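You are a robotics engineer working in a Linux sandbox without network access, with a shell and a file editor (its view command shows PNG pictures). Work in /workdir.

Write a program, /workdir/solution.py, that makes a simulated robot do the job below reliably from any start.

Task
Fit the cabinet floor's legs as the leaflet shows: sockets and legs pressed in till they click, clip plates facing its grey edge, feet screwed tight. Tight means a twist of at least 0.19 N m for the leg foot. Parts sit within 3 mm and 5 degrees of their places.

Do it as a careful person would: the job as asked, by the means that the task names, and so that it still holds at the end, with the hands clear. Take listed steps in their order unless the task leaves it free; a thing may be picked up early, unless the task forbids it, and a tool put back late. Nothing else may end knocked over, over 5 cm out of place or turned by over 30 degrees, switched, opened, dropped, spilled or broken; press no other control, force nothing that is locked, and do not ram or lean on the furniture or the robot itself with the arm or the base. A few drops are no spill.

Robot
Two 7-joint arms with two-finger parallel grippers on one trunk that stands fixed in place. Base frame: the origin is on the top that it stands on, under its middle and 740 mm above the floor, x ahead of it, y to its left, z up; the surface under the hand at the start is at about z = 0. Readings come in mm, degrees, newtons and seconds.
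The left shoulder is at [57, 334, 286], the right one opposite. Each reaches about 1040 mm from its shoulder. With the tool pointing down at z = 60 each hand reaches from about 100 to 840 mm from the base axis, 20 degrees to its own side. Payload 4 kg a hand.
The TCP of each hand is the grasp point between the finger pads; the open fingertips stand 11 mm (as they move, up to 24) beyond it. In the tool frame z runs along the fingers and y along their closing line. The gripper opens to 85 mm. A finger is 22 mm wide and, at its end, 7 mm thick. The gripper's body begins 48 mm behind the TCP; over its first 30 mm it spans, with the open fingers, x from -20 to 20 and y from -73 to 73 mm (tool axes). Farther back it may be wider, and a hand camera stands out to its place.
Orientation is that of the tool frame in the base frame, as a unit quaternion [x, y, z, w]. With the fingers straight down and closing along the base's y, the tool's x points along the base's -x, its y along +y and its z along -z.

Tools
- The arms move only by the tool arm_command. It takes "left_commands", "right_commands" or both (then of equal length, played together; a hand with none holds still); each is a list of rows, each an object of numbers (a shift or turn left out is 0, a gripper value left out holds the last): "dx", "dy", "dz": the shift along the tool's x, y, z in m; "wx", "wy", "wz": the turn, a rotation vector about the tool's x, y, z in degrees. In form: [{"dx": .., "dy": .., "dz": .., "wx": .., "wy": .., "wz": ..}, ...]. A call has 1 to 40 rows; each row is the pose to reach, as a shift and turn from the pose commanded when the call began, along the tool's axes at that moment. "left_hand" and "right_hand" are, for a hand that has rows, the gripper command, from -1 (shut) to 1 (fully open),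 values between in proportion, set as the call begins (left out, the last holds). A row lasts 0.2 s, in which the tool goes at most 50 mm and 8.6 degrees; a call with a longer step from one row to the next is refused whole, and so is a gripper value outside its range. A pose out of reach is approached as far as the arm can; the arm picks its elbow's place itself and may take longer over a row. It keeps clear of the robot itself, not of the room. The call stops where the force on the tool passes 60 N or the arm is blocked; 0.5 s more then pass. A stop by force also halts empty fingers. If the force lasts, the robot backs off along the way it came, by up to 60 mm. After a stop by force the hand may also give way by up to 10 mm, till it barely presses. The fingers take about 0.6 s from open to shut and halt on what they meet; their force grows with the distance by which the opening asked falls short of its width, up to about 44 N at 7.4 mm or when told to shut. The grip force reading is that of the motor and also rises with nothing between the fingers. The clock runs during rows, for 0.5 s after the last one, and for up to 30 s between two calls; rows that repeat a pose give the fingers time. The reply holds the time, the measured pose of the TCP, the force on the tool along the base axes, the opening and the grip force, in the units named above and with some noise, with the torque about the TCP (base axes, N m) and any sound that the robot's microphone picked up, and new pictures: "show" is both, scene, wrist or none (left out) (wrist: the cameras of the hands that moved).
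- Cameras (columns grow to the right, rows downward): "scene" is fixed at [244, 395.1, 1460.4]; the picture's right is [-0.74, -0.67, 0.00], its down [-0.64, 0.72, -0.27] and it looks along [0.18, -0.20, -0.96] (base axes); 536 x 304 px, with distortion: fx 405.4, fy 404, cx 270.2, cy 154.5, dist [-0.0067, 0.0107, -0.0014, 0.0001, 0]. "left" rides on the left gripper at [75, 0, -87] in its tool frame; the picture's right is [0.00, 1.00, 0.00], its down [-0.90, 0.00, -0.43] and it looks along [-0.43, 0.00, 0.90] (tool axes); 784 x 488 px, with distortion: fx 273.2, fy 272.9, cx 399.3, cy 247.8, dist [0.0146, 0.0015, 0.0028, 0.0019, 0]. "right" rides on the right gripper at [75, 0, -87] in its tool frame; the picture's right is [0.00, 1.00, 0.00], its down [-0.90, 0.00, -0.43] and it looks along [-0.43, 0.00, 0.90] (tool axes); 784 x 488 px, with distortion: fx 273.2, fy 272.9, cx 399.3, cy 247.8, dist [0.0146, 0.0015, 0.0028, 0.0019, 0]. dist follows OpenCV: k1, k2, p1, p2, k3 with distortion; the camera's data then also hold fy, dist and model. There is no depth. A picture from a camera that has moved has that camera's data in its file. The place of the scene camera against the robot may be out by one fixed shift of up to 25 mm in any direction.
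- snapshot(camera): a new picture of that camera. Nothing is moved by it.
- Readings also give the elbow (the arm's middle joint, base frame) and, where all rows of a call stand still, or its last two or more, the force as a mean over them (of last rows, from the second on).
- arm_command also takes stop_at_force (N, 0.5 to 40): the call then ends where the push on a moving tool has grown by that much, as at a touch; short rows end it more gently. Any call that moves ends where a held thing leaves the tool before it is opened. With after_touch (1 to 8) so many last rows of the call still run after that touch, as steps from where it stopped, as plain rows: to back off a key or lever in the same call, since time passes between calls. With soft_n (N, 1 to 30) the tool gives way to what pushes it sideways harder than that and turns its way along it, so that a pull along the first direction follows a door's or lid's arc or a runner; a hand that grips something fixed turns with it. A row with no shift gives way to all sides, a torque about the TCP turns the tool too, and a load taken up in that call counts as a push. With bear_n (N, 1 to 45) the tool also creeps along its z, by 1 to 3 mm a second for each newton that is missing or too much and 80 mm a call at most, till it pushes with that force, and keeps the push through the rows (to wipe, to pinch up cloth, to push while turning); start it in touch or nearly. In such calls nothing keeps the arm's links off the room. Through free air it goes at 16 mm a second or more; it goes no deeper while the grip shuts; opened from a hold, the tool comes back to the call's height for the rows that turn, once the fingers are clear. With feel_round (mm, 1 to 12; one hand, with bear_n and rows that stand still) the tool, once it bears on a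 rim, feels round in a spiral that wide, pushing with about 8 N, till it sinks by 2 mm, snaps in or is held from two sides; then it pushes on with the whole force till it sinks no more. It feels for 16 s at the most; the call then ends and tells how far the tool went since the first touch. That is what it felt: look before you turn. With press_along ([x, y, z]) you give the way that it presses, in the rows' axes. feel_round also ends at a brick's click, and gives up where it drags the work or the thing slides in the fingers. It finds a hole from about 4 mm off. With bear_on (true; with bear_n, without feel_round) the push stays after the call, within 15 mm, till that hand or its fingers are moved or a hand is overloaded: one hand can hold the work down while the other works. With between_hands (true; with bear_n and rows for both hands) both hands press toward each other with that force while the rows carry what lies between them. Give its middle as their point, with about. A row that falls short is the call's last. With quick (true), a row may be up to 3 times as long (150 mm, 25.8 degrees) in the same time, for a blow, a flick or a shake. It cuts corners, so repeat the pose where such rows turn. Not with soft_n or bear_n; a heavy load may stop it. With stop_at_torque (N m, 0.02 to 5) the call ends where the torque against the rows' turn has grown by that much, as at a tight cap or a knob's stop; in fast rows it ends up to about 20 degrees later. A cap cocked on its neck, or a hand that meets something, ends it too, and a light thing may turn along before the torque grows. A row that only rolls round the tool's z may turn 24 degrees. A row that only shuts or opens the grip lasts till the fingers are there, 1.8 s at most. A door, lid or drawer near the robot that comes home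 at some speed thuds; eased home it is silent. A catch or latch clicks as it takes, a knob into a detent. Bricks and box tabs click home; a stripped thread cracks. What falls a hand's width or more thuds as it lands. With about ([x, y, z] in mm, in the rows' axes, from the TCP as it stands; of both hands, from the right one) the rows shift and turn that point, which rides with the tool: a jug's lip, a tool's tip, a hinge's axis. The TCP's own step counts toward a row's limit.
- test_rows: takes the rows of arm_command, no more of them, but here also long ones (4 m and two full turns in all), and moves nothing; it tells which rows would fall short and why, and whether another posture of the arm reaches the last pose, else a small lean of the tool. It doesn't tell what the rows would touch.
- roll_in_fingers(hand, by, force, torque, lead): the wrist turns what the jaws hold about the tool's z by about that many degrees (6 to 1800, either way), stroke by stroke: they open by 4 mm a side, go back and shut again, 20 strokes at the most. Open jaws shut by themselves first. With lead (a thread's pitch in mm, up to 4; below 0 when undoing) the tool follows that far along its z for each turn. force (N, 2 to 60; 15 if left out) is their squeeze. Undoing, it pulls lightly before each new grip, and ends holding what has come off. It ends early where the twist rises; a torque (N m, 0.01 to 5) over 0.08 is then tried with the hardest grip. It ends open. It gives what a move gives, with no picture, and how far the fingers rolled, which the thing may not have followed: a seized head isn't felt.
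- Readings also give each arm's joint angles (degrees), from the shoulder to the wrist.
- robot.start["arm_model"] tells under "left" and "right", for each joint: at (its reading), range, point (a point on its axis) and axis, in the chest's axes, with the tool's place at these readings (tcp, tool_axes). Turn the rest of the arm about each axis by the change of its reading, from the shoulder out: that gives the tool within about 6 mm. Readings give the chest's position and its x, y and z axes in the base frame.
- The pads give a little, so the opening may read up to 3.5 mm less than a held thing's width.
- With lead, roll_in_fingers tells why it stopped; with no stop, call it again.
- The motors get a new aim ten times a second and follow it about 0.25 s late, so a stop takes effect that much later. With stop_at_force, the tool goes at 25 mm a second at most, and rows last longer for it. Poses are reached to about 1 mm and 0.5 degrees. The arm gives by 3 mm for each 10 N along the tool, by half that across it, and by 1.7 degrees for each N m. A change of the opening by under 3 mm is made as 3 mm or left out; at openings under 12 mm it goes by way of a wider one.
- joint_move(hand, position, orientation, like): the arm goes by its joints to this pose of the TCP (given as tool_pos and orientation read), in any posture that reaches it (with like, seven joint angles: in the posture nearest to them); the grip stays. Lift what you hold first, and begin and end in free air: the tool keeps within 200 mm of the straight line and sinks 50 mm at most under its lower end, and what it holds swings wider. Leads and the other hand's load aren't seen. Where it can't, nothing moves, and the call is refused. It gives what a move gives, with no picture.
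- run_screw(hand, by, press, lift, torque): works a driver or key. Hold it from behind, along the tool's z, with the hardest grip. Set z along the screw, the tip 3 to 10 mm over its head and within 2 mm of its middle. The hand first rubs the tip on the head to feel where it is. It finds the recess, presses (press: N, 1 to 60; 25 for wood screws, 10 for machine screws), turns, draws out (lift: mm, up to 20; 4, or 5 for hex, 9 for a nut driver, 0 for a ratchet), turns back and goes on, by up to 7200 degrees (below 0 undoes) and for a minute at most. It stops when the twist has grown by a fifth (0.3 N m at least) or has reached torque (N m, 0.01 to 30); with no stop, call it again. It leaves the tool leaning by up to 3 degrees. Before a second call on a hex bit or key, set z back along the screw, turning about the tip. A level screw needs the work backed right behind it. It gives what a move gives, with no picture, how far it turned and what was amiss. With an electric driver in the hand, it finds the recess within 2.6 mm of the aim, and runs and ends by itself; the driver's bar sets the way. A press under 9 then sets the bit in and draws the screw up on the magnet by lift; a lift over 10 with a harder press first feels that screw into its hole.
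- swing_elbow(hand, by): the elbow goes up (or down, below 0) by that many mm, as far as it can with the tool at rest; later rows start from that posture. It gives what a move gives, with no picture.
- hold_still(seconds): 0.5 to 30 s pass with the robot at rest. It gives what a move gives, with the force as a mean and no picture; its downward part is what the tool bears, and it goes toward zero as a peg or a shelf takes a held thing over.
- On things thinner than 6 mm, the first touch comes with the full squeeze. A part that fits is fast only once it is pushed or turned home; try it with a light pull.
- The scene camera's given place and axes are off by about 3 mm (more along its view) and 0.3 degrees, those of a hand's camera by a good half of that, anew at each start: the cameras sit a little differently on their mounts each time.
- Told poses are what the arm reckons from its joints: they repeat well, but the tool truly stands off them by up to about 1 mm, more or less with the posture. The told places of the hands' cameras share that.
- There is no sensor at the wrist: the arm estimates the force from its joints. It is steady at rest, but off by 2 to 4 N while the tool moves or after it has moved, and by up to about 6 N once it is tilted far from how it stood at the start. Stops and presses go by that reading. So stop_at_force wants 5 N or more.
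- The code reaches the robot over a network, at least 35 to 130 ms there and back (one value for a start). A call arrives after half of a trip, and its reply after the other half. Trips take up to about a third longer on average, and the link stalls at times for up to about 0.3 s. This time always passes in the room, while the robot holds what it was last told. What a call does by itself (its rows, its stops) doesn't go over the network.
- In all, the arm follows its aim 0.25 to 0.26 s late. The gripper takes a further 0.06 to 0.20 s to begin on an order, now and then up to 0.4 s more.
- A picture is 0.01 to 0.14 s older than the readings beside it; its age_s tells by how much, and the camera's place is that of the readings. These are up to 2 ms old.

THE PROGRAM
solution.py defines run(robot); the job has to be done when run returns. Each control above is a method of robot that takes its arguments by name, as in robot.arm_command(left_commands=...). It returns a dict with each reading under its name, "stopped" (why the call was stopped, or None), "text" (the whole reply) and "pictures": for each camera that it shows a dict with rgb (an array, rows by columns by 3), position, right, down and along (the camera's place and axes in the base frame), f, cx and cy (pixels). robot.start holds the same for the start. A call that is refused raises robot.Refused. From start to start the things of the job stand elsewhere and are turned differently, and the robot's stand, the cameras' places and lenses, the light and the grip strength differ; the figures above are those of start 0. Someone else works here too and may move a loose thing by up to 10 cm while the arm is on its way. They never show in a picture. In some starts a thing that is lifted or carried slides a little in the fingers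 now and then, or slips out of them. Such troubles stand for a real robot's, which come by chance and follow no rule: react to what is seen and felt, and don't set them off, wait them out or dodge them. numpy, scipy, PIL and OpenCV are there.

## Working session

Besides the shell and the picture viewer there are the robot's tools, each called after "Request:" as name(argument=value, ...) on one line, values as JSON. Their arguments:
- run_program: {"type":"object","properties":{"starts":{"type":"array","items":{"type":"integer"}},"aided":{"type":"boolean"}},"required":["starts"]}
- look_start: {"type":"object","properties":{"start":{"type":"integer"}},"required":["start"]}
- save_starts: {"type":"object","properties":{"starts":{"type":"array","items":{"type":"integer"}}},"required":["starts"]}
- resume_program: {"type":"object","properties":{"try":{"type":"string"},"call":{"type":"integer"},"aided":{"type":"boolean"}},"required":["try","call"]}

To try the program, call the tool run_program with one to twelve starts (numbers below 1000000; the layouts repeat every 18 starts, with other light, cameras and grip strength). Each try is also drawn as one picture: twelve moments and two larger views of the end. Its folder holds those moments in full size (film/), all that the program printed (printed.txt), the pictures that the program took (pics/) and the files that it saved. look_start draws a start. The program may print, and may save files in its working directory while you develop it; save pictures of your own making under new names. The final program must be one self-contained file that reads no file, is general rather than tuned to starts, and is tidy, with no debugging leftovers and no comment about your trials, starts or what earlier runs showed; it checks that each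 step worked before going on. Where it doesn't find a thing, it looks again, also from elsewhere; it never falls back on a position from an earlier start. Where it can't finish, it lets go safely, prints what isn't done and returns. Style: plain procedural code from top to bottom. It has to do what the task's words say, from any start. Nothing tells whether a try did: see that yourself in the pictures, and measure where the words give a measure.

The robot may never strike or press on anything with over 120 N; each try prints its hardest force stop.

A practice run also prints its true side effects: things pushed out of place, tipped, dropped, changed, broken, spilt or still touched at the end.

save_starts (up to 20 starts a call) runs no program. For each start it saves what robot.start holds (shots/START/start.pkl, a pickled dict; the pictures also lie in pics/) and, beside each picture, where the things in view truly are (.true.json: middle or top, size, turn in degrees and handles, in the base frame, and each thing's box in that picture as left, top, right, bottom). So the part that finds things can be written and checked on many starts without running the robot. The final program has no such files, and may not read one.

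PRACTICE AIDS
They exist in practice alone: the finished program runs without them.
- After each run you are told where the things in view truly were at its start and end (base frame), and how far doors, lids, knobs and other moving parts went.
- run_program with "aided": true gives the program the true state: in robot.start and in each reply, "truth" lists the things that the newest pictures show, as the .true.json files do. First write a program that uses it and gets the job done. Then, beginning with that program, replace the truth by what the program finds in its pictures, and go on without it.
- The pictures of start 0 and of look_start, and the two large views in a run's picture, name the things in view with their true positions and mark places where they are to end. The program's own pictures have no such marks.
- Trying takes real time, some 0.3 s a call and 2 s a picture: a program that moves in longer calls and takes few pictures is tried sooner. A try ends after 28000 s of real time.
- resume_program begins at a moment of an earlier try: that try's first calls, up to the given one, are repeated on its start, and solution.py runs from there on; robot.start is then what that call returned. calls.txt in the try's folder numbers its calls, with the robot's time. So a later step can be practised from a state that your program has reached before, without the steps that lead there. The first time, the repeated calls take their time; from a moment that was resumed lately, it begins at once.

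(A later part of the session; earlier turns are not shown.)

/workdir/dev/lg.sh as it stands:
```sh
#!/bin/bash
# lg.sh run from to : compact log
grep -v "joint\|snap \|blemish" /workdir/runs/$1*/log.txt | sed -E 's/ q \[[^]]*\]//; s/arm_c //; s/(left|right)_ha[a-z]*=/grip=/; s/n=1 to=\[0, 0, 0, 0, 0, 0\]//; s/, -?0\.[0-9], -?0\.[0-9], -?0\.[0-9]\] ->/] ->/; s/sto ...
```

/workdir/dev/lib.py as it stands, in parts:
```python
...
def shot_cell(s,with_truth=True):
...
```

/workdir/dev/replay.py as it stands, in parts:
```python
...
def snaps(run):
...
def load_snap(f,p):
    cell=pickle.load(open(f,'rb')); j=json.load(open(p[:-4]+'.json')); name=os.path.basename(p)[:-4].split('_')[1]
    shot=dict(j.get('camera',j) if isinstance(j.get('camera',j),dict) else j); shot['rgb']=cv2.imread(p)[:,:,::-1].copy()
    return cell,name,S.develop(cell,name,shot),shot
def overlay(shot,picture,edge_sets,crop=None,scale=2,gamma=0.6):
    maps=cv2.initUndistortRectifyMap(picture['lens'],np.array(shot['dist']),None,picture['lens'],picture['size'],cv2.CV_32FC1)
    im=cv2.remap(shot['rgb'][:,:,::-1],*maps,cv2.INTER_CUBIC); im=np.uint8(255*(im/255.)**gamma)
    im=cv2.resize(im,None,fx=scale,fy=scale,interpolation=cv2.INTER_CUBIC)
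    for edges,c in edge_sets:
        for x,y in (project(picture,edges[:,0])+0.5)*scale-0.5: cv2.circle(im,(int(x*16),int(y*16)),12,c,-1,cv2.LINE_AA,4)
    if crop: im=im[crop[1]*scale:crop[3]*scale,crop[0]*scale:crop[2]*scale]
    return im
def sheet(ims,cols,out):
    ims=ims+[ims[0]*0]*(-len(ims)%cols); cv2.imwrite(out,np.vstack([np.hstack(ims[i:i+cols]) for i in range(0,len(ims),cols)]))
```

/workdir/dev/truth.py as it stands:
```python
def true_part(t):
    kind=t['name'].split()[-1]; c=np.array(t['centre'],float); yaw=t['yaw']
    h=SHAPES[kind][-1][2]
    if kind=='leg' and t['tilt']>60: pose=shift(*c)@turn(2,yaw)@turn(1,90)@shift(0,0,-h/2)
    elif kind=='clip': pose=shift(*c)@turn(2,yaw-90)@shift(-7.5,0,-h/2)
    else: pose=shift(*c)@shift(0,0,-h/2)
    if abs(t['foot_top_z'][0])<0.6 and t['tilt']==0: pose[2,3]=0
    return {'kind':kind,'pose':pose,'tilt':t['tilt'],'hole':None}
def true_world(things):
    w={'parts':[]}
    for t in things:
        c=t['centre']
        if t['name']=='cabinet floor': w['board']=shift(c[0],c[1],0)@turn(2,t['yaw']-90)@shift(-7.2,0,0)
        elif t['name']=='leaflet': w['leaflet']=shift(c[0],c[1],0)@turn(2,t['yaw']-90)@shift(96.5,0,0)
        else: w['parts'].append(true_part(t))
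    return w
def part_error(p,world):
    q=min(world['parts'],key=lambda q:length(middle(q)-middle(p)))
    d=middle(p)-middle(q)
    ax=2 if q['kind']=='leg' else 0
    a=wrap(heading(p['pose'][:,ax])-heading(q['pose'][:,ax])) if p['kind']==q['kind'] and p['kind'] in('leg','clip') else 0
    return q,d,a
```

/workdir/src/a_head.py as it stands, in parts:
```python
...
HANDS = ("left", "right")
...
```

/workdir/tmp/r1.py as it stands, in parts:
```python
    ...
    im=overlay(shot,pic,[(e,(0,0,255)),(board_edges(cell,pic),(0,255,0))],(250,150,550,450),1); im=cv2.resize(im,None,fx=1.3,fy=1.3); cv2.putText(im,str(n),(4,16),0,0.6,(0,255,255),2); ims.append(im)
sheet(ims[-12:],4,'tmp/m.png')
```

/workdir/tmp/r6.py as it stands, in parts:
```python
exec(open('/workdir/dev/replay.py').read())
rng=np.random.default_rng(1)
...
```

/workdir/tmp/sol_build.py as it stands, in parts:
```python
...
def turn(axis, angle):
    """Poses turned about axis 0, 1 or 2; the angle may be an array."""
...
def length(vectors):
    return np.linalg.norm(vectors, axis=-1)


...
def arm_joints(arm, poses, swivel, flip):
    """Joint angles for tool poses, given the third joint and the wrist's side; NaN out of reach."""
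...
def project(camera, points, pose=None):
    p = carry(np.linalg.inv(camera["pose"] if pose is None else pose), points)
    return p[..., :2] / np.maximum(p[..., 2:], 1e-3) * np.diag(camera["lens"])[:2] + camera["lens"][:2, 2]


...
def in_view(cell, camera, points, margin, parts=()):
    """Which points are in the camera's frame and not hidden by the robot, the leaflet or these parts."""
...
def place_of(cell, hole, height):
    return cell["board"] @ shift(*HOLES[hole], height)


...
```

```bash
cd /workdir && grep "^##\|real time\|NO WAY\|REFUSED\|OFFPOST\|Trace" runs/021_start12/log.txt | grep -v "OK$" | cut -c1-170
```

```text
## locate_board
6 t7 joint l  -> [203.6, -28.2, 390.2] F [-0.4, -0.4, -0.7] Tz -0.09 gap 85.2 q [68, 10, -3, 81, 3, 90, 123] OFFPOSTURE[70.0, 10.0, 0.0, 81.0, 3.0, 89.0, 124.0] 
8 t14 joint l  -> [387.8, 278.1, 395.8] F [-1.0, 0.5, -0.1] Tz -0.1 gap 85.2 q [16, 2, 6, 88, 1, 90, 124] OFFPOSTURE[9.0, 2.0, -2.0, 88.0, 2.0, 90.0, 123.0] 
9 t17 joint l  -> [238.9, 541.8, 395.5] F [-0.4, -0.3, -1.5] Tz -0.04 gap 85.2 q [-44, -5, 6, 95, 1, 90, 122] OFFPOSTURE[-50.0, -5.0, 0.0, 95.0, 0.0, 90.0, 123.0] 
10 t21 joint r  -> [239.6, -542.0, 395.7] F [1.1, -1.4, 0.9] Tz -0.08 gap 85.2 q [-43, -5, 6, 95, 0, 90, -148] OFFPOSTURE[-50.0, -5.0, -0.0, 95.0, -0.0, 90.0, -148.0] 
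21 t55 joint l  -> [384.5, 327.3, 290.3] F [-1.5, 0.6, -1.3] Tz -0.08 gap 85.2 q [-8, 5, 2, 106, -11, 72, 125] OFFPOSTURE[-11.0, 5.0, -2.0, 106.0, -10.0, 72.0, 124.0] 
22 t57 joint l  -> [238.5, 541.9, 396.2] F [-1.2, -0.7, -0.5] Tz -0.05 gap 85.2 q [-44, -5, 5, 95, 0, 90, 124] OFFPOSTURE[-50.0, -5.0, 0.0, 95.0, 0.0, 90.0, 124.0] 
23 t62 joint r  -> [348.2, -445.7, 340.0] F [-0.4, 0.5, 1.2] Tz -0.01 gap 85.2 q [-30, 0, -1, 101, -7, 79, -73] OFFPOSTURE[-24.0, -1.0, 5.0, 102.0, -7.0, 79.0, -73.0] 
24 t66 joint r  -> [396.2, -308.0, 286.9] F [1.4, 0.0, 1.2] Tz 0.01 gap 85.2 q [-9, 4, -1, 108, -14, 67, 1] OFFPOSTURE[-5.0, 4.0, 3.0, 108.0, -14.0, 67.0, 2.0] 
35 t97 joint r  -> [220.5, -66.8, 264.0] F [0.8, 0.2, 0.5] Tz -0.12 gap 85.2 q [41, 1, -6, 115, -14, 62, -70] OFFPOSTURE[46.0, 1.0, -0.0, 115.0, -14.0, 62.0, -70.0] 
## pick_up right socket[37.1, 135.2, 18.2] m1.66 err[-0.9, 1.2, 0.0],0 lean 0 width 41
## put_down right socket [0, 1, 2, 3]
## press_home socket hole 0
## pick_up right socket[449.1, 301.3, 18.2] m1.62 err[-0.9, 1.3, 0.0],0 lean 15 width 41
## put_down right socket [1, 2, 3]
## press_home socket hole 2
## pick_up left socket[323.3, 500.1, 18.2] m1.58 err[112.3, 14.1, 0.0],0 lean 0 width 41
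## put_down left socket [1, 3]
## press_home socket hole 3
## pick_up left socket[210.6, 485.6, 18.2] m1.72 err[-0.4, -0.4, 0.0],0 lean 15 width 41
## put_down left socket [1]
## press_home socket hole 1
## pick_up left leg[393.8, -191.2, 16.0] tilt90>176 m1.66 err[-1.2, -0.2, 0.0],-0 lean 45 width 32
## put_down left leg [0, 1, 2, 3]
## press_home leg hole 3
## pick_up right leg[337.7, -270.4, 16.0] tilt90>-67 m1.57 err[-0.3, -0.4, 0.0],-0 lean 45 width 32
## put_down right leg [0, 1, 2]
## press_home leg hole 2
186 t368 joint r  -> [554.2, 285.0, 267.1] F [1.6, 0.0, -0.5] Tz 0.29 gap 48.4 q [50, 40, -2, 83, 77, 2, 114] OFFPOSTURE[51.0, 40.0, -2.0, 83.0, 69.0, 2.0, 122.0] 
## pick_up right leg[224.4, -263.5, 16.0] tilt90>-72 m1.61 err[-0.6, 1.5, 0.0],1 lean 45 width 32
200 t394 joint r  -> [620.0, -594.1, 721.9] F [2.0, -1.4, -0.1] Tz -0.16 gap 0.0 q [6, 2, 18, 85, 82, 29, 96] OFFPOSTURE[-3.0, 2.0, 8.0, 84.0, 82.0, 29.0, 96.0] 
201 t397 joint r  -> [387.9, -741.5, 509.6] F [2.5, -1.0, 2.3] Tz 0.1 gap 0.0 q [-48, -8, 15, 115, 100, -22, 69] OFFPOSTURE[-53.0, -8.0, 11.0, 115.0, 99.0, -23.0, 69.0] 
## put_down right leg [0, 1]
## press_home leg hole 0
220 t435 joint r  -> [423.9, 318.0, 241.0] F [2.2, 0.0, 0.6] Tz 0.4 gap 48.4 q [63, 37, 2, 91, 64, 3, 119] OFFPOSTURE[62.0, 37.0, 0.0, 90.0, 61.0, 4.0, 123.0] 
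## pick_up right leg[224.3, -423.3, 16.0] tilt90>-137 m1.34 err[-2.7, 0.7, 0.0],1 lean 30 width 32
## put_down right leg [1]
243 t482 joint r  -> [205.2, -90.9, 151.2] F [1.8, -1.2, -0.9] Tz 0.0 gap 31.6 q [27, 20, -3, 126, 149, -54, 142] OFFPOSTURE[30.0, 20.0, 0.0, 126.0, 148.0, -55.0, 143.0] 
## press_home leg hole 1
## pick_up right clip[231.0, 376.8, 9.0] yaw-61.1 m1.43 err[0.7, 0.2, 0.0],-0 lean 15 width 42
## put_down right clip [0, 1]
269 t536 joint r  -> [223.9, 302.0, 152.3] F [1.6, -0.7, -0.4] Tz 0.15 gap 0.0 q [74, 53, -1, 52, 0, 73, -57] OFFPOSTURE[75.0, 47.0, -1.0, 62.0, 1.0, 66.0, -37.0] ['heard
## -> put_down FAILED
275 t560 joint r  -> [75.6, 25.8, 334.9] F [1.6, -0.6, 1.3] Tz -0.05 gap 0.0 q [93, 8, -3, 94, 10, 81, -79] OFFPOSTURE[96.0, 8.0, 0.0, 94.0, 10.0, 80.0, -79.0] 
## pick_up right clip[205.4, 321.0, 9.0] yaw178.2 m1.03 err[9.1, 12.5, -12.0],86 lean 0 width 42
## -> pick_up FAILED
286 t591 joint l  -> [327.6, 541.1, 364.8] F [-0.8, -0.8, 0.7] Tz 0.02 gap 0.0 q [-38, 4, -7, 93, 8, 84, -37] OFFPOSTURE[-31.0, 3.0, 1.0, 93.0, 7.0, 83.0, -36.0] 
293 t619 joint l  -> [164.3, 139.2, 338.3] F [-0.4, -0.9, -0.5] Tz -0.03 gap 0.0 q [54, -12, -1, 111, -4, 82, 34] OFFPOSTURE[57.0, -12.0, 1.0, 111.0, -4.0, 82.0, 33.0] 
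294 t624 joint l  -> [-68.0, 219.2, 339.4] F [0.1, -1.3, -0.8] Tz 0.05 gap 0.0 q [140, -21, -3, 116, 2, 83, 29] OFFPOSTURE[145.0, -21.0, 0.0, 116.0, 3.0, 83.0, 27.0] 
297 t635 joint l  -> [-53.5, 269.2, 932.0] F [-0.9, -0.3, -3.0] Tz 0.2 gap 0.0 q [55, -48, 24, 86, -90, 80, 29] OFFPOSTURE[91.0, -54.0, 5.0, 85.0, -48.0, 43.0, 13.0] 
305 t662 joint l  -> [381.1, 400.3, 337.5] F [-0.2, -0.5, -1.0] Tz 0.0 gap 0.0 q [-8, 5, 5, 96, -1, 82, -34] OFFPOSTURE[-12.0, 5.0, 1.0, 96.0, -0.0, 83.0, -35.0] 
306 t666 joint l  -> [158.6, 646.6, 338.2] F [0.4, -0.8, -1.1] Tz 0.07 gap 0.0 q [-70, 4, 8, 96, -5, 81, -8] OFFPOSTURE[-77.0, 4.0, 0.0, 96.0, -5.0, 81.0, -9.0] 
313 t690 joint r  -> [308.5, -529.0, 339.8] F [1.0, -0.7, 1.4] Tz 0.08 gap 58.0 q [-20, 0, 19, 100, 0, 79, -53] OFFPOSTURE[-39.0, 1.0, 0.0, 100.0, -0.0, 79.0, -54.0] 
315 t700 joint r  -> [353.4, -265.8, 340.1] F [1.4, -0.1, 1.1] Tz 0.02 gap 58.0 q [6, -1, -6, 102, 0, 79, 11] OFFPOSTURE[22.0, -2.0, 10.0, 102.0, -0.0, 79.0, 11.0] 
316 t703 joint r  -> [185.9, -76.8, 340.4] F [0.7, -0.9, 1.7] Tz -0.06 gap 58.0 q [56, -4, -7, 104, 0, 80, 74] OFFPOSTURE[63.0, -4.0, 0.0, 104.0, 0.0, 79.0, 74.0] 
## pick_up left clip[436.3, 388.7, 9.0] yaw141.1 m1.71 err[0.5, 0.5, 0.0],0 lean 0 width 42
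318 t712 joint r  -> [338.9, -296.2, 367.7] F [0.4, 0.9, 0.8] Tz -0.05 gap 58.0 q [6, -4, 0, 100, 0, 85, 74] OFFPOSTURE[3.0, -4.0, -4.0, 99.0, -0.0, 85.0, 74.0] 
319 t714 joint r  -> [239.1, -541.4, 395.6] F [1.8, 0.2, 1.0] Tz -0.03 gap 58.0 q [-42, -5, 7, 95, 1, 90, 74] OFFPOSTURE[-50.0, -5.0, -0.0, 95.0, -0.0, 90.0, 74.0] 
## put_down left clip [0, 1]
## press_home clip hole 1
## face_front hole 1
## -> face_front FAILED
## press_home clip hole 1
## face_front hole 1
## NO PLAN clip [0] []
## pick_up right clip[197.7, 330.9, 9.0] yaw-169.6 m1.22 err[1.4, 22.4, -12.0],98 lean 0 width 42
368 t806 joint l  -> [420.9, 284.0, 376.5] F [-0.3, -0.4, -1.0] Tz 0.03 gap 36.4 q [11, 6, 4, 87, 0, 86, -64] OFFPOSTURE[9.0, 7.0, 1.0, 86.0, 1.0, 87.0, -65.0] 
## -> pick_up FAILED
387 t868 joint l  -> [252.9, 513.7, 334.0] F [-0.2, -0.6, -2.2] Tz -0.09 gap 36.4 q [-38, 4, 5, 99, 1, 91, -27] OFFPOSTURE[-43.0, 5.0, -0.0, 98.0, 1.0, 91.0, -28.0] 
388 t872 joint l  -> [216.2, 492.0, 331.5] F [-0.1, -1.3, -1.8] Tz -0.05 gap 36.4 q [-35, -3, 4, 106, 6, 88, -91] OFFPOSTURE[-38.0, -3.0, 0.0, 106.0, 6.0, 88.0, -91.0] 
396 t902 joint l  -> [177.8, 584.2, 347.3] F [-0.6, -1.0, -0.4] Tz -0.1 gap 36.4 q [-52, 2, 9, 98, 4, 89, -66] OFFPOSTURE[-60.0, 2.0, -0.0, 98.0, 5.0, 89.0, -67.0] 
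397 t905 joint l  -> [-38.5, 513.9, 331.6] F [-0.1, -1.2, -1.5] Tz -0.01 gap 36.4 q [-101, -7, 6, 110, 8, 87, -42] OFFPOSTURE[-107.0, -7.0, 0.0, 109.0, 7.0, 87.0, -42.0] 
## pick_up right clip[216.6, 307.4, 9.0] yaw-169.1 m1.00 err[20.4, -1.1, -12.0],99 lean 0 width 42
399 t913 joint l  -> [239.2, 541.7, 396.1] F [-1.0, -0.5, -0.2] Tz 0.06 gap 36.4 q [-54, -5, -4, 95, 0, 90, -42] OFFPOSTURE[-50.0, -5.0, 0.0, 95.0, 0.0, 90.0, -42.0] 
## -> pick_up FAILED
410 t946 joint r  -> [457.3, -261.5, 384.8] F [0.0, -0.2, 0.5] Tz -0.12 gap 58.0 q [10, 12, 2, 79, -1, 88, 71] OFFPOSTURE[8.0, 12.0, -1.0, 79.0, -0.0, 88.0, 70.0] 
411 t950 joint r  -> [239.0, -541.7, 395.1] F [-0.2, -1.2, 0.8] Tz -0.03 gap 58.0 q [-43, -5, 6, 95, 0, 90, 70] OFFPOSTURE[-50.0, -5.0, -0.0, 95.0, -0.0, 90.0, 70.0] 
414 t964 joint l  -> [125.3, 548.2, 338.1] F [-0.3, -0.7, 0.3] Tz -0.02 gap 36.4 q [-72, -19, 3, 117, -1, 72, 17] OFFPOSTURE[-76.0, -19.0, 1.0, 117.0, -2.0, 72.0, 19.0] 
418 t980 joint l  -> [328.3, 190.8, 334.0] F [0.1, -0.9, -0.8] Tz -0.12 gap 36.4 q [23, -6, -3, 107, -1, 72, -5] OFFPOSTURE[28.0, -6.0, 1.0, 107.0, -0.0, 72.0, -6.0] 
419 t983 joint l  -> [219.1, 74.4, 335.7] F [-0.5, -1.1, -0.8] Tz 0.08 gap 36.4 q [50, -3, -8, 105, 1, 75, -62] OFFPOSTURE[60.0, -4.0, 0.0, 105.0, 2.0, 75.0, -62.0] 
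420 t987 joint l  -> [68.0, 29.6, 338.9] F [-1.4, -1.3, -0.6] Tz -0.1 gap 36.4 q [76, -1, -15, 102, 3, 79, -118] OFFPOSTURE[91.0, -1.0, 0.0, 102.0, 3.0, 79.0, -119.0] 
422 t995 joint l  -> [282.7, 198.8, 339.7] F [-0.8, -0.4, -0.2] Tz -0.19 gap 36.4 q [35, -7, 5, 107, 0, 80, -154] OFFPOSTURE[30.0, -7.0, 0.0, 107.0, -0.0, 80.0, -153.0] 
424 t1005 joint l  -> [238.8, 542.3, 395.5] F [0.0, -1.4, -0.6] Tz -0.05 gap 36.4 q [-44, -5, 5, 95, 0, 90, -150] OFFPOSTURE[-50.0, -5.0, 0.0, 95.0, 0.0, 90.0, -150.0] 
427 t1014 joint r  -> [239.2, -542.1, 395.8] F [1.7, -1.9, 0.3] Tz -0.03 gap 58.0 q [-45, -5, 4, 95, 0, 90, 77] OFFPOSTURE[-50.0, -5.0, -0.0, 95.0, -0.0, 90.0, 77.0] 
432 t1035 joint r  -> [-27.3, -143.6, 339.7] F [1.0, 0.7, 1.7] Tz -0.24 gap 58.0 q [114, -15, -3, 113, 2, 82, 116] OFFPOSTURE[118.0, -15.0, 0.0, 113.0, 2.0, 82.0, 115.0] 
435 t1047 joint r  -> [162.8, -68.8, 339.4] F [0.1, -0.6, -0.6] Tz -0.06 gap 58.0 q [64, -6, -3, 106, -1, 77, -28] OFFPOSTURE[67.0, -6.0, 0.0, 106.0, -1.0, 77.0, -28.0] 
439 t1061 joint r  -> [128.3, 49.7, 334.1] F [0.6, -1.6, -0.7] Tz 0.04 gap 58.0 q [82, 7, -6, 96, 11, 73, -103] OFFPOSTURE[87.0, 7.0, 0.0, 96.0, 10.0, 73.0, -102.0] 
## pick_up right clip[203.8, 327.2, 9.0] yaw-171.7 m1.12 err[7.5, 18.6, -12.0],96 lean 0 width 42
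## -> pick_up FAILED
452 t1104 joint l  -> [36.6, 198.5, 340.0] F [-0.2, -1.6, -0.2] Tz 0.08 gap 36.4 q [97, -26, -2, 118, 0, 87, 25] OFFPOSTURE[100.0, -26.0, 0.0, 118.0, 0.0, 87.0, 24.0] 
454 t1110 joint l  -> [310.0, 189.6, 370.6] F [0.0, -1.7, -0.5] Tz -0.1 gap 36.4 q [33, -4, 2, 98, 1, 85, -6] OFFPOSTURE[30.0, -4.0, -1.0, 98.0, 1.0, 85.0, -7.0] 
464 t1146 joint l  -> [239.6, 87.2, 339.7] F [0.2, -1.7, -1.9] Tz 0.01 gap 36.4 q [47, 0, -7, 101, 1, 80, -96] OFFPOSTURE[54.0, -0.0, 0.0, 101.0, 1.0, 80.0, -96.0] 
466 t1155 joint l  -> [350.7, 320.6, 368.4] F [-0.6, -1.8, -0.6] Tz -0.03 gap 36.4 q [5, -3, 2, 98, 1, 86, -97] OFFPOSTURE[-1.0, -3.0, -4.0, 98.0, 1.0, 85.0, -96.0] 
467 t1158 joint l  -> [239.1, 542.3, 395.9] F [-0.5, -2.0, -1.6] Tz 0.06 gap 36.4 q [-45, -5, 4, 95, 0, 90, -96] OFFPOSTURE[-50.0, -5.0, 0.0, 95.0, 0.0, 90.0, -96.0] 
477 t1198 joint l  -> [204.1, 159.7, 367.9] F [0.2, -0.8, -1.0] Tz 0.02 gap 36.4 q [47, -10, 0, 104, -1, 89, 30] OFFPOSTURE[50.0, -10.0, 2.0, 104.0, -1.0, 89.0, 29.0] 
478 t1202 joint l  -> [26.6, 137.2, 353.5] F [0.6, -1.4, -0.9] Tz -0.01 gap 36.4 q [95, -13, -1, 109, -2, 88, 93] OFFPOSTURE[98.0, -13.0, 1.0, 109.0, -1.0, 88.0, 92.0] 
479 t1205 joint l  -> [-85.8, 246.6, 338.3] F [-0.5, -2.8, -0.3] Tz -0.06 gap 36.4 q [143, -15, -2, 114, -2, 88, 156] OFFPOSTURE[146.0, -15.0, 0.0, 114.0, -2.0, 88.0, 155
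483 t1219 joint l  -> [239.5, 542.1, 395.1] F [0.4, -1.9, -1.9] Tz -0.05 gap 36.4 q [-45, -5, 4, 95, 0, 90, 150] OFFPOSTURE[-50.0, -5.0, 0.0, 95.0, 0.0, 90.0, 150.0] 
484 t1225 joint r  -> [358.4, -420.5, 369.2] F [1.2, -0.6, 0.3] Tz -0.07 gap 58.0 q [-35, 0, -17, 95, 0, 85, -41] OFFPOSTURE[-17.0, -0.0, 0.0, 95.0, -0.0, 85.0, -41.0] 
485 t1230 joint r  -> [390.2, -236.0, 340.0] F [1.5, -1.7, 0.5] Tz -0.15 gap 58.0 q [10, 5, -6, 95, 0, 80, -133] OFFPOSTURE[16.0, 5.0, 0.0, 96.0, -0.0, 80.0, -133.0] 
487 t1238 joint r  -> [239.0, -542.2, 395.6] F [-0.1, -0.6, 1.3] Tz 0.0 gap 58.0 q [-47, -5, 3, 95, 0, 90, -134] OFFPOSTURE[-50.0, -5.0, -0.0, 95.0, -0.0, 90.0, -133.0] 
488 t1241 joint l  -> [133.3, 550.5, 366.4] F [-0.2, -1.6, -1.7] Tz 0.07 gap 36.4 q [-57, -14, 6, 108, 7, 83, 93] OFFPOSTURE[-62.0, -14.0, 2.0, 108.0, 6.0, 83.0, 94.0] 
## NO PLAN clip [0] []
## pick_up right clip[199.6, 328.0, 9.0] yaw-167.5 m1.15 err[3.3, 19.5, -12.0],101 lean 0 width 42
## -> pick_up FAILED
503 t1291 joint l  -> [96.7, 574.0, 340.4] F [0.2, -2.2, -1.4] Tz -0.07 gap 36.4 q [-75, -9, 6, 108, 1, 80, 147] OFFPOSTURE[-81.0, -9.0, 0.0, 108.0, 0.0, 80.0, 148.0] 
505 t1300 joint l  -> [209.4, 552.4, 342.6] F [-1.0, -1.1, -0.7] Tz 0.02 gap 36.4 q [-54, -5, 0, 105, 2, 81, 78] OFFPOSTURE[-50.0, -5.0, 4.0, 105.0, 2.0, 81.0, 77.0] 
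506 t1304 joint l  -> [309.7, 477.6, 343.2] F [-0.6, -1.4, -0.3] Tz -0.05 gap 36.4 q [-36, -1, -8, 101, 3, 82, 7] OFFPOSTURE[-25.0, -1.0, 3.0, 101.0, 3.0, 82.0, 7.0] 
515 t1345 joint l  -> [238.6, 541.9, 395.4] F [-0.1, -2.1, -1.1] Tz -0.15 gap 36.4 q [-45, -5, 4, 95, 0, 90, -99] OFFPOSTURE[-50.0, -5.0, 0.0, 95.0, 0.0, 90.0, -99.0] 
521 t1370 joint r  -> [64.7, 78.1, 339.4] F [1.2, -1.1, 0.8] Tz 0.08 gap 58.0 q [85, 14, -5, 85, 1, 82, 87] OFFPOSTURE[89.0, 14.0, 0.0, 85.0, -1.0, 82.0, 89.0] 
## NO PLAN clip [0] []
539 t1450 joint r  -> [236.1, -91.4, 340.1] F [0.4, -1.0, 1.2] Tz 0.11 gap 58.0 q [39, -2, -13, 102, -1, 79, -39] OFFPOSTURE[52.0, -2.0, 0.0, 103.0, -1.0, 79.0, -39.0] 
## pick_up right clip[199.3, 331.1, 9.0] yaw-169.3 m1.21 err[3.1, 22.6, -12.0],99 lean 0 width 42
## -> pick_up FAILED
546 t1469 joint r  -> [277.5, -555.7, 431.6] F [0.2, -1.8, -0.1] Tz 0.03 gap 58.0 q [-28, -1, 13, 85, 6, 95, -82] OFFPOSTURE[-33.0, -1.0, 8.0, 85.0, 6.0, 96.0, -81.0] 
547 t1470 joint r  -> [239.5, -541.7, 395.6] F [0.7, -1.5, 1.4] Tz 0.13 gap 58.0 q [-46, -5, 4, 95, 0, 90, -82] OFFPOSTURE[-50.0, -5.0, -0.0, 95.0, -0.0, 90.0, -82.0] 
548 t1476 joint l  -> [312.1, 483.1, 338.7] F [-0.4, -1.1, -1.3] Tz 0.06 gap 36.4 q [-39, 2, -8, 99, 0, 84, -33] OFFPOSTURE[-31.0, 2.0, 0.0, 99.0, 0.0, 84.0, -33.0] 
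## pick_up right clip[196.5, 329.8, 9.0] yaw-165.0 m1.15 err[0.3, 21.3, -12.0],103 lean 0 width 42
557 t1514 joint l  -> [397.0, 314.7, 373.1] F [0.9, -1.4, -0.6] Tz 0.01 gap 36.4 q [9, 4, 6, 90, 0, 88, -39] OFFPOSTURE[3.0, 4.0, 0.0, 90.0, 1.0, 87.0, -40.0] 
## -> pick_up FAILED
568 t1542 joint r  -> [239.2, -541.7, 395.4] F [-0.3, -0.7, 0.1] Tz -0.12 gap 58.0 q [-45, -5, 4, 95, 0, 90, -55] OFFPOSTURE[-50.0, -5.0, -0.0, 95.0, -0.0, 90.0, -55.0] 
571 t1554 joint l  -> [229.2, 138.9, 332.9] F [0.6, -2.3, -1.0] Tz 0.01 gap 36.4 q [34, 2, -16, 101, 2, 88, -150] OFFPOSTURE[50.0, 1.0, 0.0, 101.0, 1.0, 89.0, -150.0] 
573 t1562 joint l  -> [87.3, -33.8, 339.5] F [0.2, -2.0, -1.7] Tz 0.12 gap 36.4 q [81, 8, -6, 92, 1, 80, -121] OFFPOSTURE[85.0, 8.0, 0.0, 92.0, -0.0, 80.0, -120.0] 
575 t1571 joint l  -> [107.2, 93.0, 328.2] F [-0.8, -1.4, -1.7] Tz -0.01 gap 36.4 q [93, -12, -4, 115, 15, 75, -64] OFFPOSTURE[98.0, -12.0, 0.0, 115.0, 15.0, 76.0, -65.0]
580 t1591 joint l  -> [-40.0, 574.6, 340.2] F [0.6, -2.1, -1.8] Tz -0.09 gap 36.4 q [-105, -6, 7, 106, 0, 80, 88] OFFPOSTURE[-113.0, -6.0, 0.0, 106.0, -1.0, 80.0, 89.0] 
## pick_up right clip[211.4, 306.7, 9.0] yaw180.0 m1.05 err[15.1, -1.8, -12.0],88 lean 0 width 42
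## -> pick_up FAILED
598 t1648 joint l  -> [407.1, 330.4, 326.8] F [0.1, -2.3, -1.4] Tz -0.06 gap 36.4 q [-7, 12, -4, 90, -3, 87, 81] OFFPOSTURE[-4.0, 12.0, -0.0, 90.0, -4.0, 87.0, 82.0] 
599 t1652 joint l  -> [300.4, 264.8, 319.0] F [0.1, -3.2, -2.6] Tz -0.14 gap 36.4 q [1, 6, -4, 102, -8, 91, 151] OFFPOSTURE[4.0, 6.0, 0.0, 102.0, -9.0, 91.0, 152.0] 
601 t1660 joint l  -> [239.2, 542.0, 395.7] F [-0.1, -2.1, -1.8] Tz 0.01 gap 36.4 q [-45, -5, 5, 95, 0, 90, 150] OFFPOSTURE[-50.0, -5.0, 0.0, 95.0, 0.0, 90.0, 150.0] 
607 t1682 joint l  -> [190.3, 595.4, 381.2] F [0.9, -1.7, -1.2] Tz 0.05 gap 36.4 q [-52, 0, 12, 93, -1, 91, 88] OFFPOSTURE[-61.0, 0.0, 4.0, 93.0, -1.0, 91.0, 88.0] 
608 t1686 joint l  -> [125.6, 636.2, 364.9] F [-0.8, -1.8, -1.7] Tz 0.05 gap 36.4 q [-75, 6, 6, 90, -2, 92, 28] OFFPOSTURE[-78.0, 6.0, 2.0, 90.0, -2.0, 92.0, 27.0] 
609 t1690 joint l  -> [47.2, 658.8, 346.2] F [-0.1, -1.8, -1.3] Tz -0.12 gap 36.4 q [-90, 11, 6, 88, -4, 93, -33] OFFPOSTURE[-94.0, 11.0, 1.0, 88.0, -3.0, 93.0, -34.0] 
610 t1694 joint l  -> [-38.2, 659.7, 326.5] F [0.7, -1.7, -2.0] Tz 0.05 gap 36.4 q [-106, 17, 6, 85, -5, 94, -94] OFFPOSTURE[-110.0, 17.0, 0.0, 85.0, -4.0, 94.0, -95.0] 
## pick_up right clip[218.4, 302.8, 9.0] yaw-166.8 m1.07 err[22.2, -5.7, -12.0],101 lean 0 width 42
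## -> pick_up FAILED
627 t1750 joint l  -> [-63.3, 422.5, 340.0] F [-1.2, -1.7, -1.9] Tz 0.02 gap 36.4 q [-138, -23, 3, 117, 1, 85, -8] OFFPOSTURE[-144.0, -23.0, 0.0, 117.0, -0.0, 85.0, -6.0]
630 t1761 joint l  -> [376.7, 499.3, 331.7] F [-0.4, -0.8, -1.0] Tz -0.12 gap 36.4 q [-24, -1, -4, 105, 11, 65, -10] OFFPOSTURE[-19.0, -2.0, 1.0, 105.0, 11.0, 65.0, -10.0
## pick_up right clip[204.2, 334.3, 9.0] yaw-175.7 m1.19 err[8.0, 25.8, -12.0],92 lean 0 width 42
636 t1782 joint l  -> [238.9, 542.3, 395.5] F [-0.3, -2.4, -0.6] Tz -0.06 gap 36.4 q [-46, -5, 4, 95, 0, 90, 76] OFFPOSTURE[-50.0, -5.0, 0.0, 95.0, 0.0, 90.0, 76.0] 
## -> pick_up FAILED
648 t1817 joint r  -> [239.3, -541.6, 395.6] F [-1.0, -3.1, 1.3] Tz -0.01 gap 58.0 q [-44, -5, 5, 95, 0, 90, 116] OFFPOSTURE[-50.0, -5.0, -0.0, 95.0, -0.0, 90.0, 117.0] 
655 t1847 joint l  -> [-65.6, 423.7, 339.4] F [-0.8, -1.4, -2.4] Tz -0.11 gap 36.4 q [-139, -21, 3, 117, 1, 85, -71] OFFPOSTURE[-143.0, -21.0, 0.0, 117.0, 0.0, 85.0, -68.
662 t1880 joint l  -> [308.4, 540.7, 339.7] F [-0.5, -2.0, -1.9] Tz -0.06 gap 36.4 q [-47, 6, -4, 95, -3, 84, 43] OFFPOSTURE[-44.0, 6.0, 0.0, 95.0, -4.0, 84.0, 43.0] 
663 t1886 joint l  -> [300.1, 442.6, 336.3] F [-0.4, -1.4, -1.9] Tz -0.02 gap 36.4 q [-42, -1, -11, 102, -5, 85, 134] OFFPOSTURE[-31.0, -1.0, 0.0, 103.0, -5.0, 85.0, 133.
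665 t1893 joint l  -> [256.8, 519.0, 336.7] F [0.6, -1.5, -1.2] Tz 0.01 gap 36.4 q [-50, -1, -1, 102, -4, 84, 81] OFFPOSTURE[-57.0, -1.0, -8.0, 102.0, -4.0, 84.0, 81.0] 
666 t1897 joint l  -> [190.0, 579.3, 336.8] F [0.4, -1.7, -1.5] Tz -0.08 gap 36.4 q [-58, -2, 8, 103, -2, 82, 28] OFFPOSTURE[-71.0, -1.0, -5.0, 102.0, -3.0, 82.0, 28.0] 
668 t1904 joint l  -> [11.3, 624.4, 339.7] F [-0.6, -1.8, -1.4] Tz 0.15 gap 36.4 q [-93, -2, 6, 102, 0, 80, -77] OFFPOSTURE[-100.0, -1.0, 0.0, 102.0, -0.0, 80.0, -77.0] 
## pick_up right clip[215.0, 303.9, 9.0] yaw-166.6 m1.08 err[18.8, -4.6, -12.0],101 lean 0 width 42
670 t1912 joint l  -> [239.6, 541.4, 395.9] F [-0.2, -1.4, -1.8] Tz -0.13 gap 36.4 q [-54, -5, -4, 95, 0, 90, -77] OFFPOSTURE[-50.0, -5.0, 0.0, 95.0, 0.0, 90.0, -77.0] 
## -> pick_up FAILED
real time 1492
```

View /workdir/runs/021_start0/film.png

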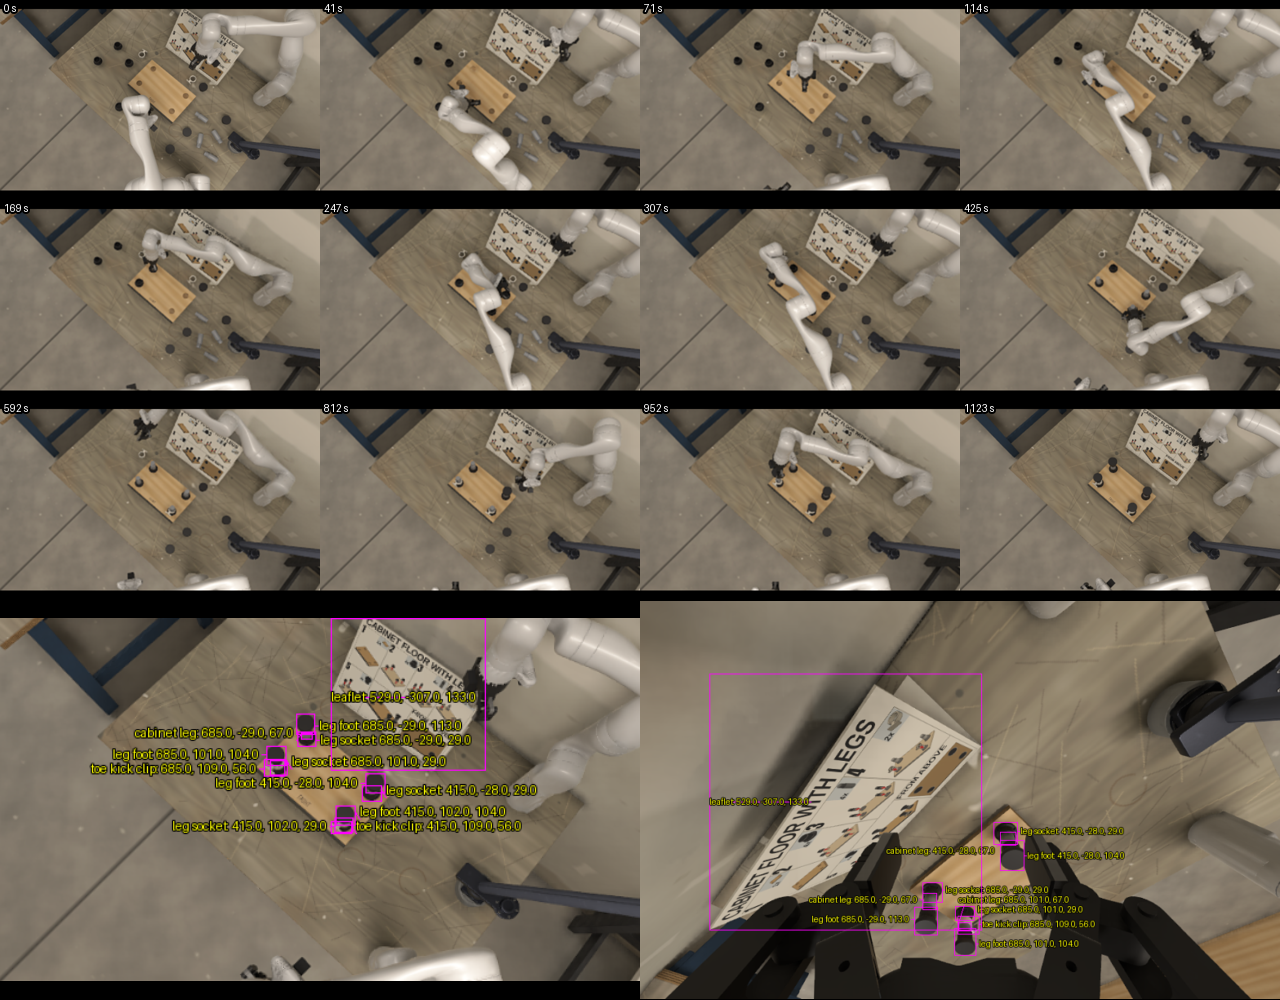

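```bash
cd /workdir && dev/lg.sh 021_start12 1 2000 210 | awk '/## put_down left clip/{f=1} f{print} /NO PLAN/{if(f)exit}' | head -60; cat > tmp/k1.py <<'EOF'
exec(open('/workdir/dev/lib.py').read())
for s in (0,10):
  cell,st,truth=shot_cell(s)
  for hole in (0,2):
    print(s,hole,place_of(cell,hole,0)[:2,3].round())
    for h in HANDS:
        print('  ',h,[(z,np.round(np.nanmax([arm_joints(cell['arms'][h],(place_of(cell,hole,z)@turn(1,180))[None],sw,1)[0,3] for sw in (0,-30,30)]))) for z in (100,130,140,150,165,180,195)])
print(cell['arms']['left']['range'],cell['arms']['left']['points'])
EOF
python3 tmp/k1.py 2>&1 | sed 's/np.float64//g' | grep -v Warn
cat > tmp/r7.py <<'EOF'
exec(open('/workdir/dev/replay.py').read())
ims=[]
for n,f,p,(step,nxt) in snaps('021_start12'):
    if n<265 or len(ims)>=8: continue
    cell,hand,pic,shot=load_snap(f,p); c=np.array([196,316,21.]); px=project(pic,c[None])[0]
    if not in_view(cell,pic,c[None],10)[0] or length(c-pic['pose'][:3,3])>480: continue
    r=int(60*273/length(c-pic['pose'][:3,3])); x,y=px.astype(int)
    if min(x,y)<r or x+r>784 or y+r>488: continue
    im=cv2.resize(overlay(shot,pic,[],(x-r,y-r,x+r,y+r),2,1.0),(300,300)); cv2.putText(im,str(n),(4,16),0,0.6,(0,255,255),2); ims.append(im)
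sheet(ims,4,'tmp/m.png')
EOF
python3 tmp/r7.py
```

```text
## put_down left clip [0, 1]
   # refit check_hold clip[198.9, -85.2, 168.1] yaw179.3 m1.46 err[0.4, -0.1, 0.1],0 moved [0.6, -0.1, 0.1] turned [0.0, 0.0, -0.4] share 0.86
   # refit check_hold clip[199.0, -85.2, 168.3] yaw179.2 m1.46 err[0.5, -0.1, 0.3],0 moved [0.8, -0.1, 0.2] turned [-0.0, -0.0, -0.5] share 0.85
   # held now clip[198.9, -85.2, 168.1] yaw179.3 m1.46 err[0.4, -0.1, 0.1],0
   # board [264.6, 50.3] -179.92 err[0.4, 0.3],0.1 share 0.70 True
331 t737 l stop_at_=10 n=9 to=[1.2, -0.2, 43.1] -> [199.2, -84.7, 142.8] F [0.0, -0.1, -1.0] gap 42.0  
332 t742 l stop_at_=8 n=40 to=[0.1, -0.0, 80.3] -> [199.5, -85.4, 105.4] F [-0.4, -2.3, -0.7] gap 42.0  ['TOUCH']
333 t747 l stop_at_=26 n=22 to=[0.1, 0.1, 42.9] -> [201.0, -89.1, 71.6] F [0.0, -2.6, 0.1] gap 42.0  ['TOUCH']
   # insert True lower face 45.1
334 t748 l grip=0.36  -> [201.0, -89.0, 71.5] F [0.1, -1.9, -0.3] gap 57.6  
335 t749 l n=3 to=[-0.2, 0.3, -89.9] -> [201.2, -88.4, 161.2] F [0.1, -0.7, -1.6] gap 57.6  
## -> put_down OK
## press_home clip hole 1
   # board [262.3, 46.0] -179.94 err[-0.9, 0.0],0.1 share 0.68 True
338 t752 l grip=-0.15  -> [199.8, -84.7, 172.5] F [-1.3, -2.3, -0.4] gap 35.5  
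339 t753 l n=1 to=[-3.4, 3.6, 12.0] -> [197.2, -88.5, 160.1] F [0.9, -0.5, -0.5] gap 35.5  
340 t759 l stop_at_=8 n=28 to=[0.0, 0.0, 81.9] -> [197.8, -89.1, 88.1] F [-0.5, -1.0, -0.1] gap 35.5  ['TOUCH']
   # top True proud -0.1
341 t760 l n=3 to=[0.0, 0.0, 6.0] -> [197.8, -89.3, 87.8] F [-1.3, 1.8, 11.4] gap 36.4  
342 t761 l n=4 to=[0.0, 0.0, 6.0] -> [197.9, -89.6, 87.6] F [-1.7, 3.4, 21.4] gap 36.8  
343 t763 l n=4 to=[0.0, 0.0, 6.0] -> [197.8, -89.6, 87.6] F [-2.8, 8.8, 36.9] gap 36.0  
344 t764 l n=4 to=[-0.3, 0.5, -102.5] -> [197.5, -89.5, 135.4] F [-0.5, -0.4, -0.7] gap 36.4  ['the held thing left the tool; the commanded pose is now the measured one']
345 t765 l n=2 to=[0.2, 0.3, -37.2] -> [197.4, -89.6, 173.1] F [0.3, 0.3, -1.1] gap 36.4  
## -> press_home OK
## face_front hole 1
   # board [263.0, 45.0] -179.94 err[-0.2, -1.0],0.1 share 0.55 True
   # refit face_front clip[198.1, -89.1, 56.4] yaw-175.4 err[0.6, 0.3, 0.4],-0 moved [-0.1, 1.0, 0.4] turned [0.0, 0.0, 4.6] share 0.69
   # refit face_front clip[198.1, -89.2, 56.4] yaw159.3 err[0.6, 0.1, 0.4],-26 moved [-0.1, 0.9, 0.4] turned [0.0, 0.0, -5.8] share 0.45
   # refit face_front clip[198.1, -89.1, 56.4] yaw-175.2 err[0.6, 0.3, 0.4],-0 moved [-0.1, 1.0, 0.4] turned [0.0, 0.0, -10.3] share 0.74
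349 t769 l grip=0.36  -> [197.8, -89.0, 174.3] F [-0.2, -1.7, -1.5] gap 58.3  
350 t773 l stop_at_=10 n=21 to=[0.0, 0.1, 100.0] -> [197.7, -89.2, 73.9] F [0.3, -0.8, -1.0] gap 58.3  
351 t774 l grip=-0.11  -> [197.6, -89.3, 74.0] F [0.3, -1.0, -0.8] gap 42.0  
352 t775 l n=3 to=[0.0, 1.0, 0.4, 0.0, 0.0, 4.7] -> [197.6, -89.7, 74.1] F [-1.9, 1.4, -0.8] gap 42.0  
353 t776 l grip=0.36  -> [198.2, -90.2, 72.9] F [-0.7, -0.8, -1.1] gap 58.0  
354 t778 l n=4 to=[0.0, 0.1, -99.5] -> [198.2, -90.0, 174.0] F [-0.3, -1.5, -1.7] gap 58.0  
## -> face_front FAILED
## press_home clip hole 1
   # board [263.8, 46.4] -179.91 err[0.6, 0.4],0.1 share 0.67 True
357 t781 l grip=-0.15  -> [198.2, -90.0, 172.2] F [0.3, -0.4, -1.2] gap 36.0  
358 t782 l n=1 to=[0.5, -1.4, 12.0] -> [199.2, -88.8, 160.8] F [0.3, -1.2, -1.1] gap 36.0  
359 t788 l stop_at_=8 n=28 to=[0.0, 0.0, 82.6] -> [199.2, -89.1, 88.0] F [-0.4, 0.5, 1.3] gap 36.0  ['TOUCH']
   # top True proud -0.2
360 t789 l n=4 to=[0.0, 0.0, 6.0] -> [199.1, -89.4, 87.6] F [-1.2, 1.8, 12.1] gap 36.8  
361 t791 l n=4 to=[0.0, 0.0, 6.0] -> [199.1, -89.2, 87.6] F [-2.5, 5.0, 24.6] gap 35.5  
362 t792 l n=4 to=[-0.3, -0.2, -96.6] -> [198.9, -88.7, 137.9] F [0.8, -1.8, -0.1] gap 36.4  ['the held thing left the tool; the commanded pose is now the measured one']
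363 t793 l n=2 to=[0.4, 0.7, -34.7] -> [198.8, -89.2, 173.2] F [-0.2, -0.6, -2.2] gap 36.4  
## -> press_home OK
## face_front hole 1
   # board [262.5, 46.6] 179.98 err[-0.7, 0.6],-0.0 share 0.73 True
   # refit face_front clip[197.6, -88.9, 56.8] yaw-179.1 err[0.1, -0.0, 0.8],-0 moved [0.1, -0.5, 0.8] turned [0.0, 0.0, 0.9] share 0.78
   # refit face_front clip[197.6, -88.9, 56.8] yaw-179.3 err[0.1, -0.0, 0.8],-0 moved [0.1, -0.5, 0.8] turned [0.0, 0.0, 15.7] share 0.78
   # refit face_front clip[197.6, -88.9, 56.8] yaw-178.9 err[0.1, 0.0, 0.8],0 moved [0.1, -0.5, 0.8] turned [0.0, 0.0, -13.9] share 0.74
## -> face_front OK
## NO PLAN clip [0] []
  print('  ',h,[(z,np.round(np.nanmax([arm_joints(cell['arms'][h],(place_of(cell,hole,z)@turn(1,180))[None],sw,1)[0,3] for sw in (0,-30,30)]))) for z in (100,130,140,150,165,180,195)])
0 0 [685. 101.]
   left [(100, (47.0)), (130, (45.0)), (140, (44.0)), (150, (43.0)), (165, (41.0)), (180, (39.0)), (195, (36.0))]
   right [(100, (nan)), (130, (nan)), (140, (nan)), (150, (nan)), (165, (nan)), (180, (nan)), (195, (nan))]
0 2 [685. -29.]
   left [(100, (13.0)), (130, (nan)), (140, (nan)), (150, (nan)), (165, (nan)), (180, (nan)), (195, (nan))]
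   right [(100, (34.0)), (130, (31.0)), (140, (30.0)), (150, (28.0)), (165, (25.0)), (180, (22.0)), (195, (18.0))]
10 0 [685. 101.]
   left [(100, (47.0)), (130, (45.0)), (140, (44.0)), (150, (43.0)), (165, (41.0)), (180, (39.0)), (195, (36.0))]
   right [(100, (nan)), (130, (nan)), (140, (nan)), (150, (nan)), (165, (nan)), (180, (nan)), (195, (nan))]
10 2 [685. -29.]
   left [(100, (13.0)), (130, (nan)), (140, (nan)), (150, (nan)), (165, (nan)), (180, (nan)), (195, (nan))]
   right [(100, (34.0)), (130, (31.0)), (140, (30.0)), (150, (28.0)), (165, (25.0)), (180, (22.0)), (195, (18.0))]
[[-175.  175.]
 [-126.  126.]
 [-175.  175.]
 [   2.  145.]
 [-175.  175.]
 [-117.  117.]
 [-175.  175.]] [[  60.          330.          157.5       ]
 [  60.00223083  335.41479409  285.8       ]
 [  60.03397547  341.79189905  496.24541222]
 [  60.03388967  335.40661832  706.59613884]
 [  60.07877515  329.03282361  915.02997181]
 [  60.04470153  328.80300065 1020.96224272]
 [  60.0814106   328.63296184 1188.4623912 ]
 [  60.10675998  328.69116262 1330.46244743]]
```

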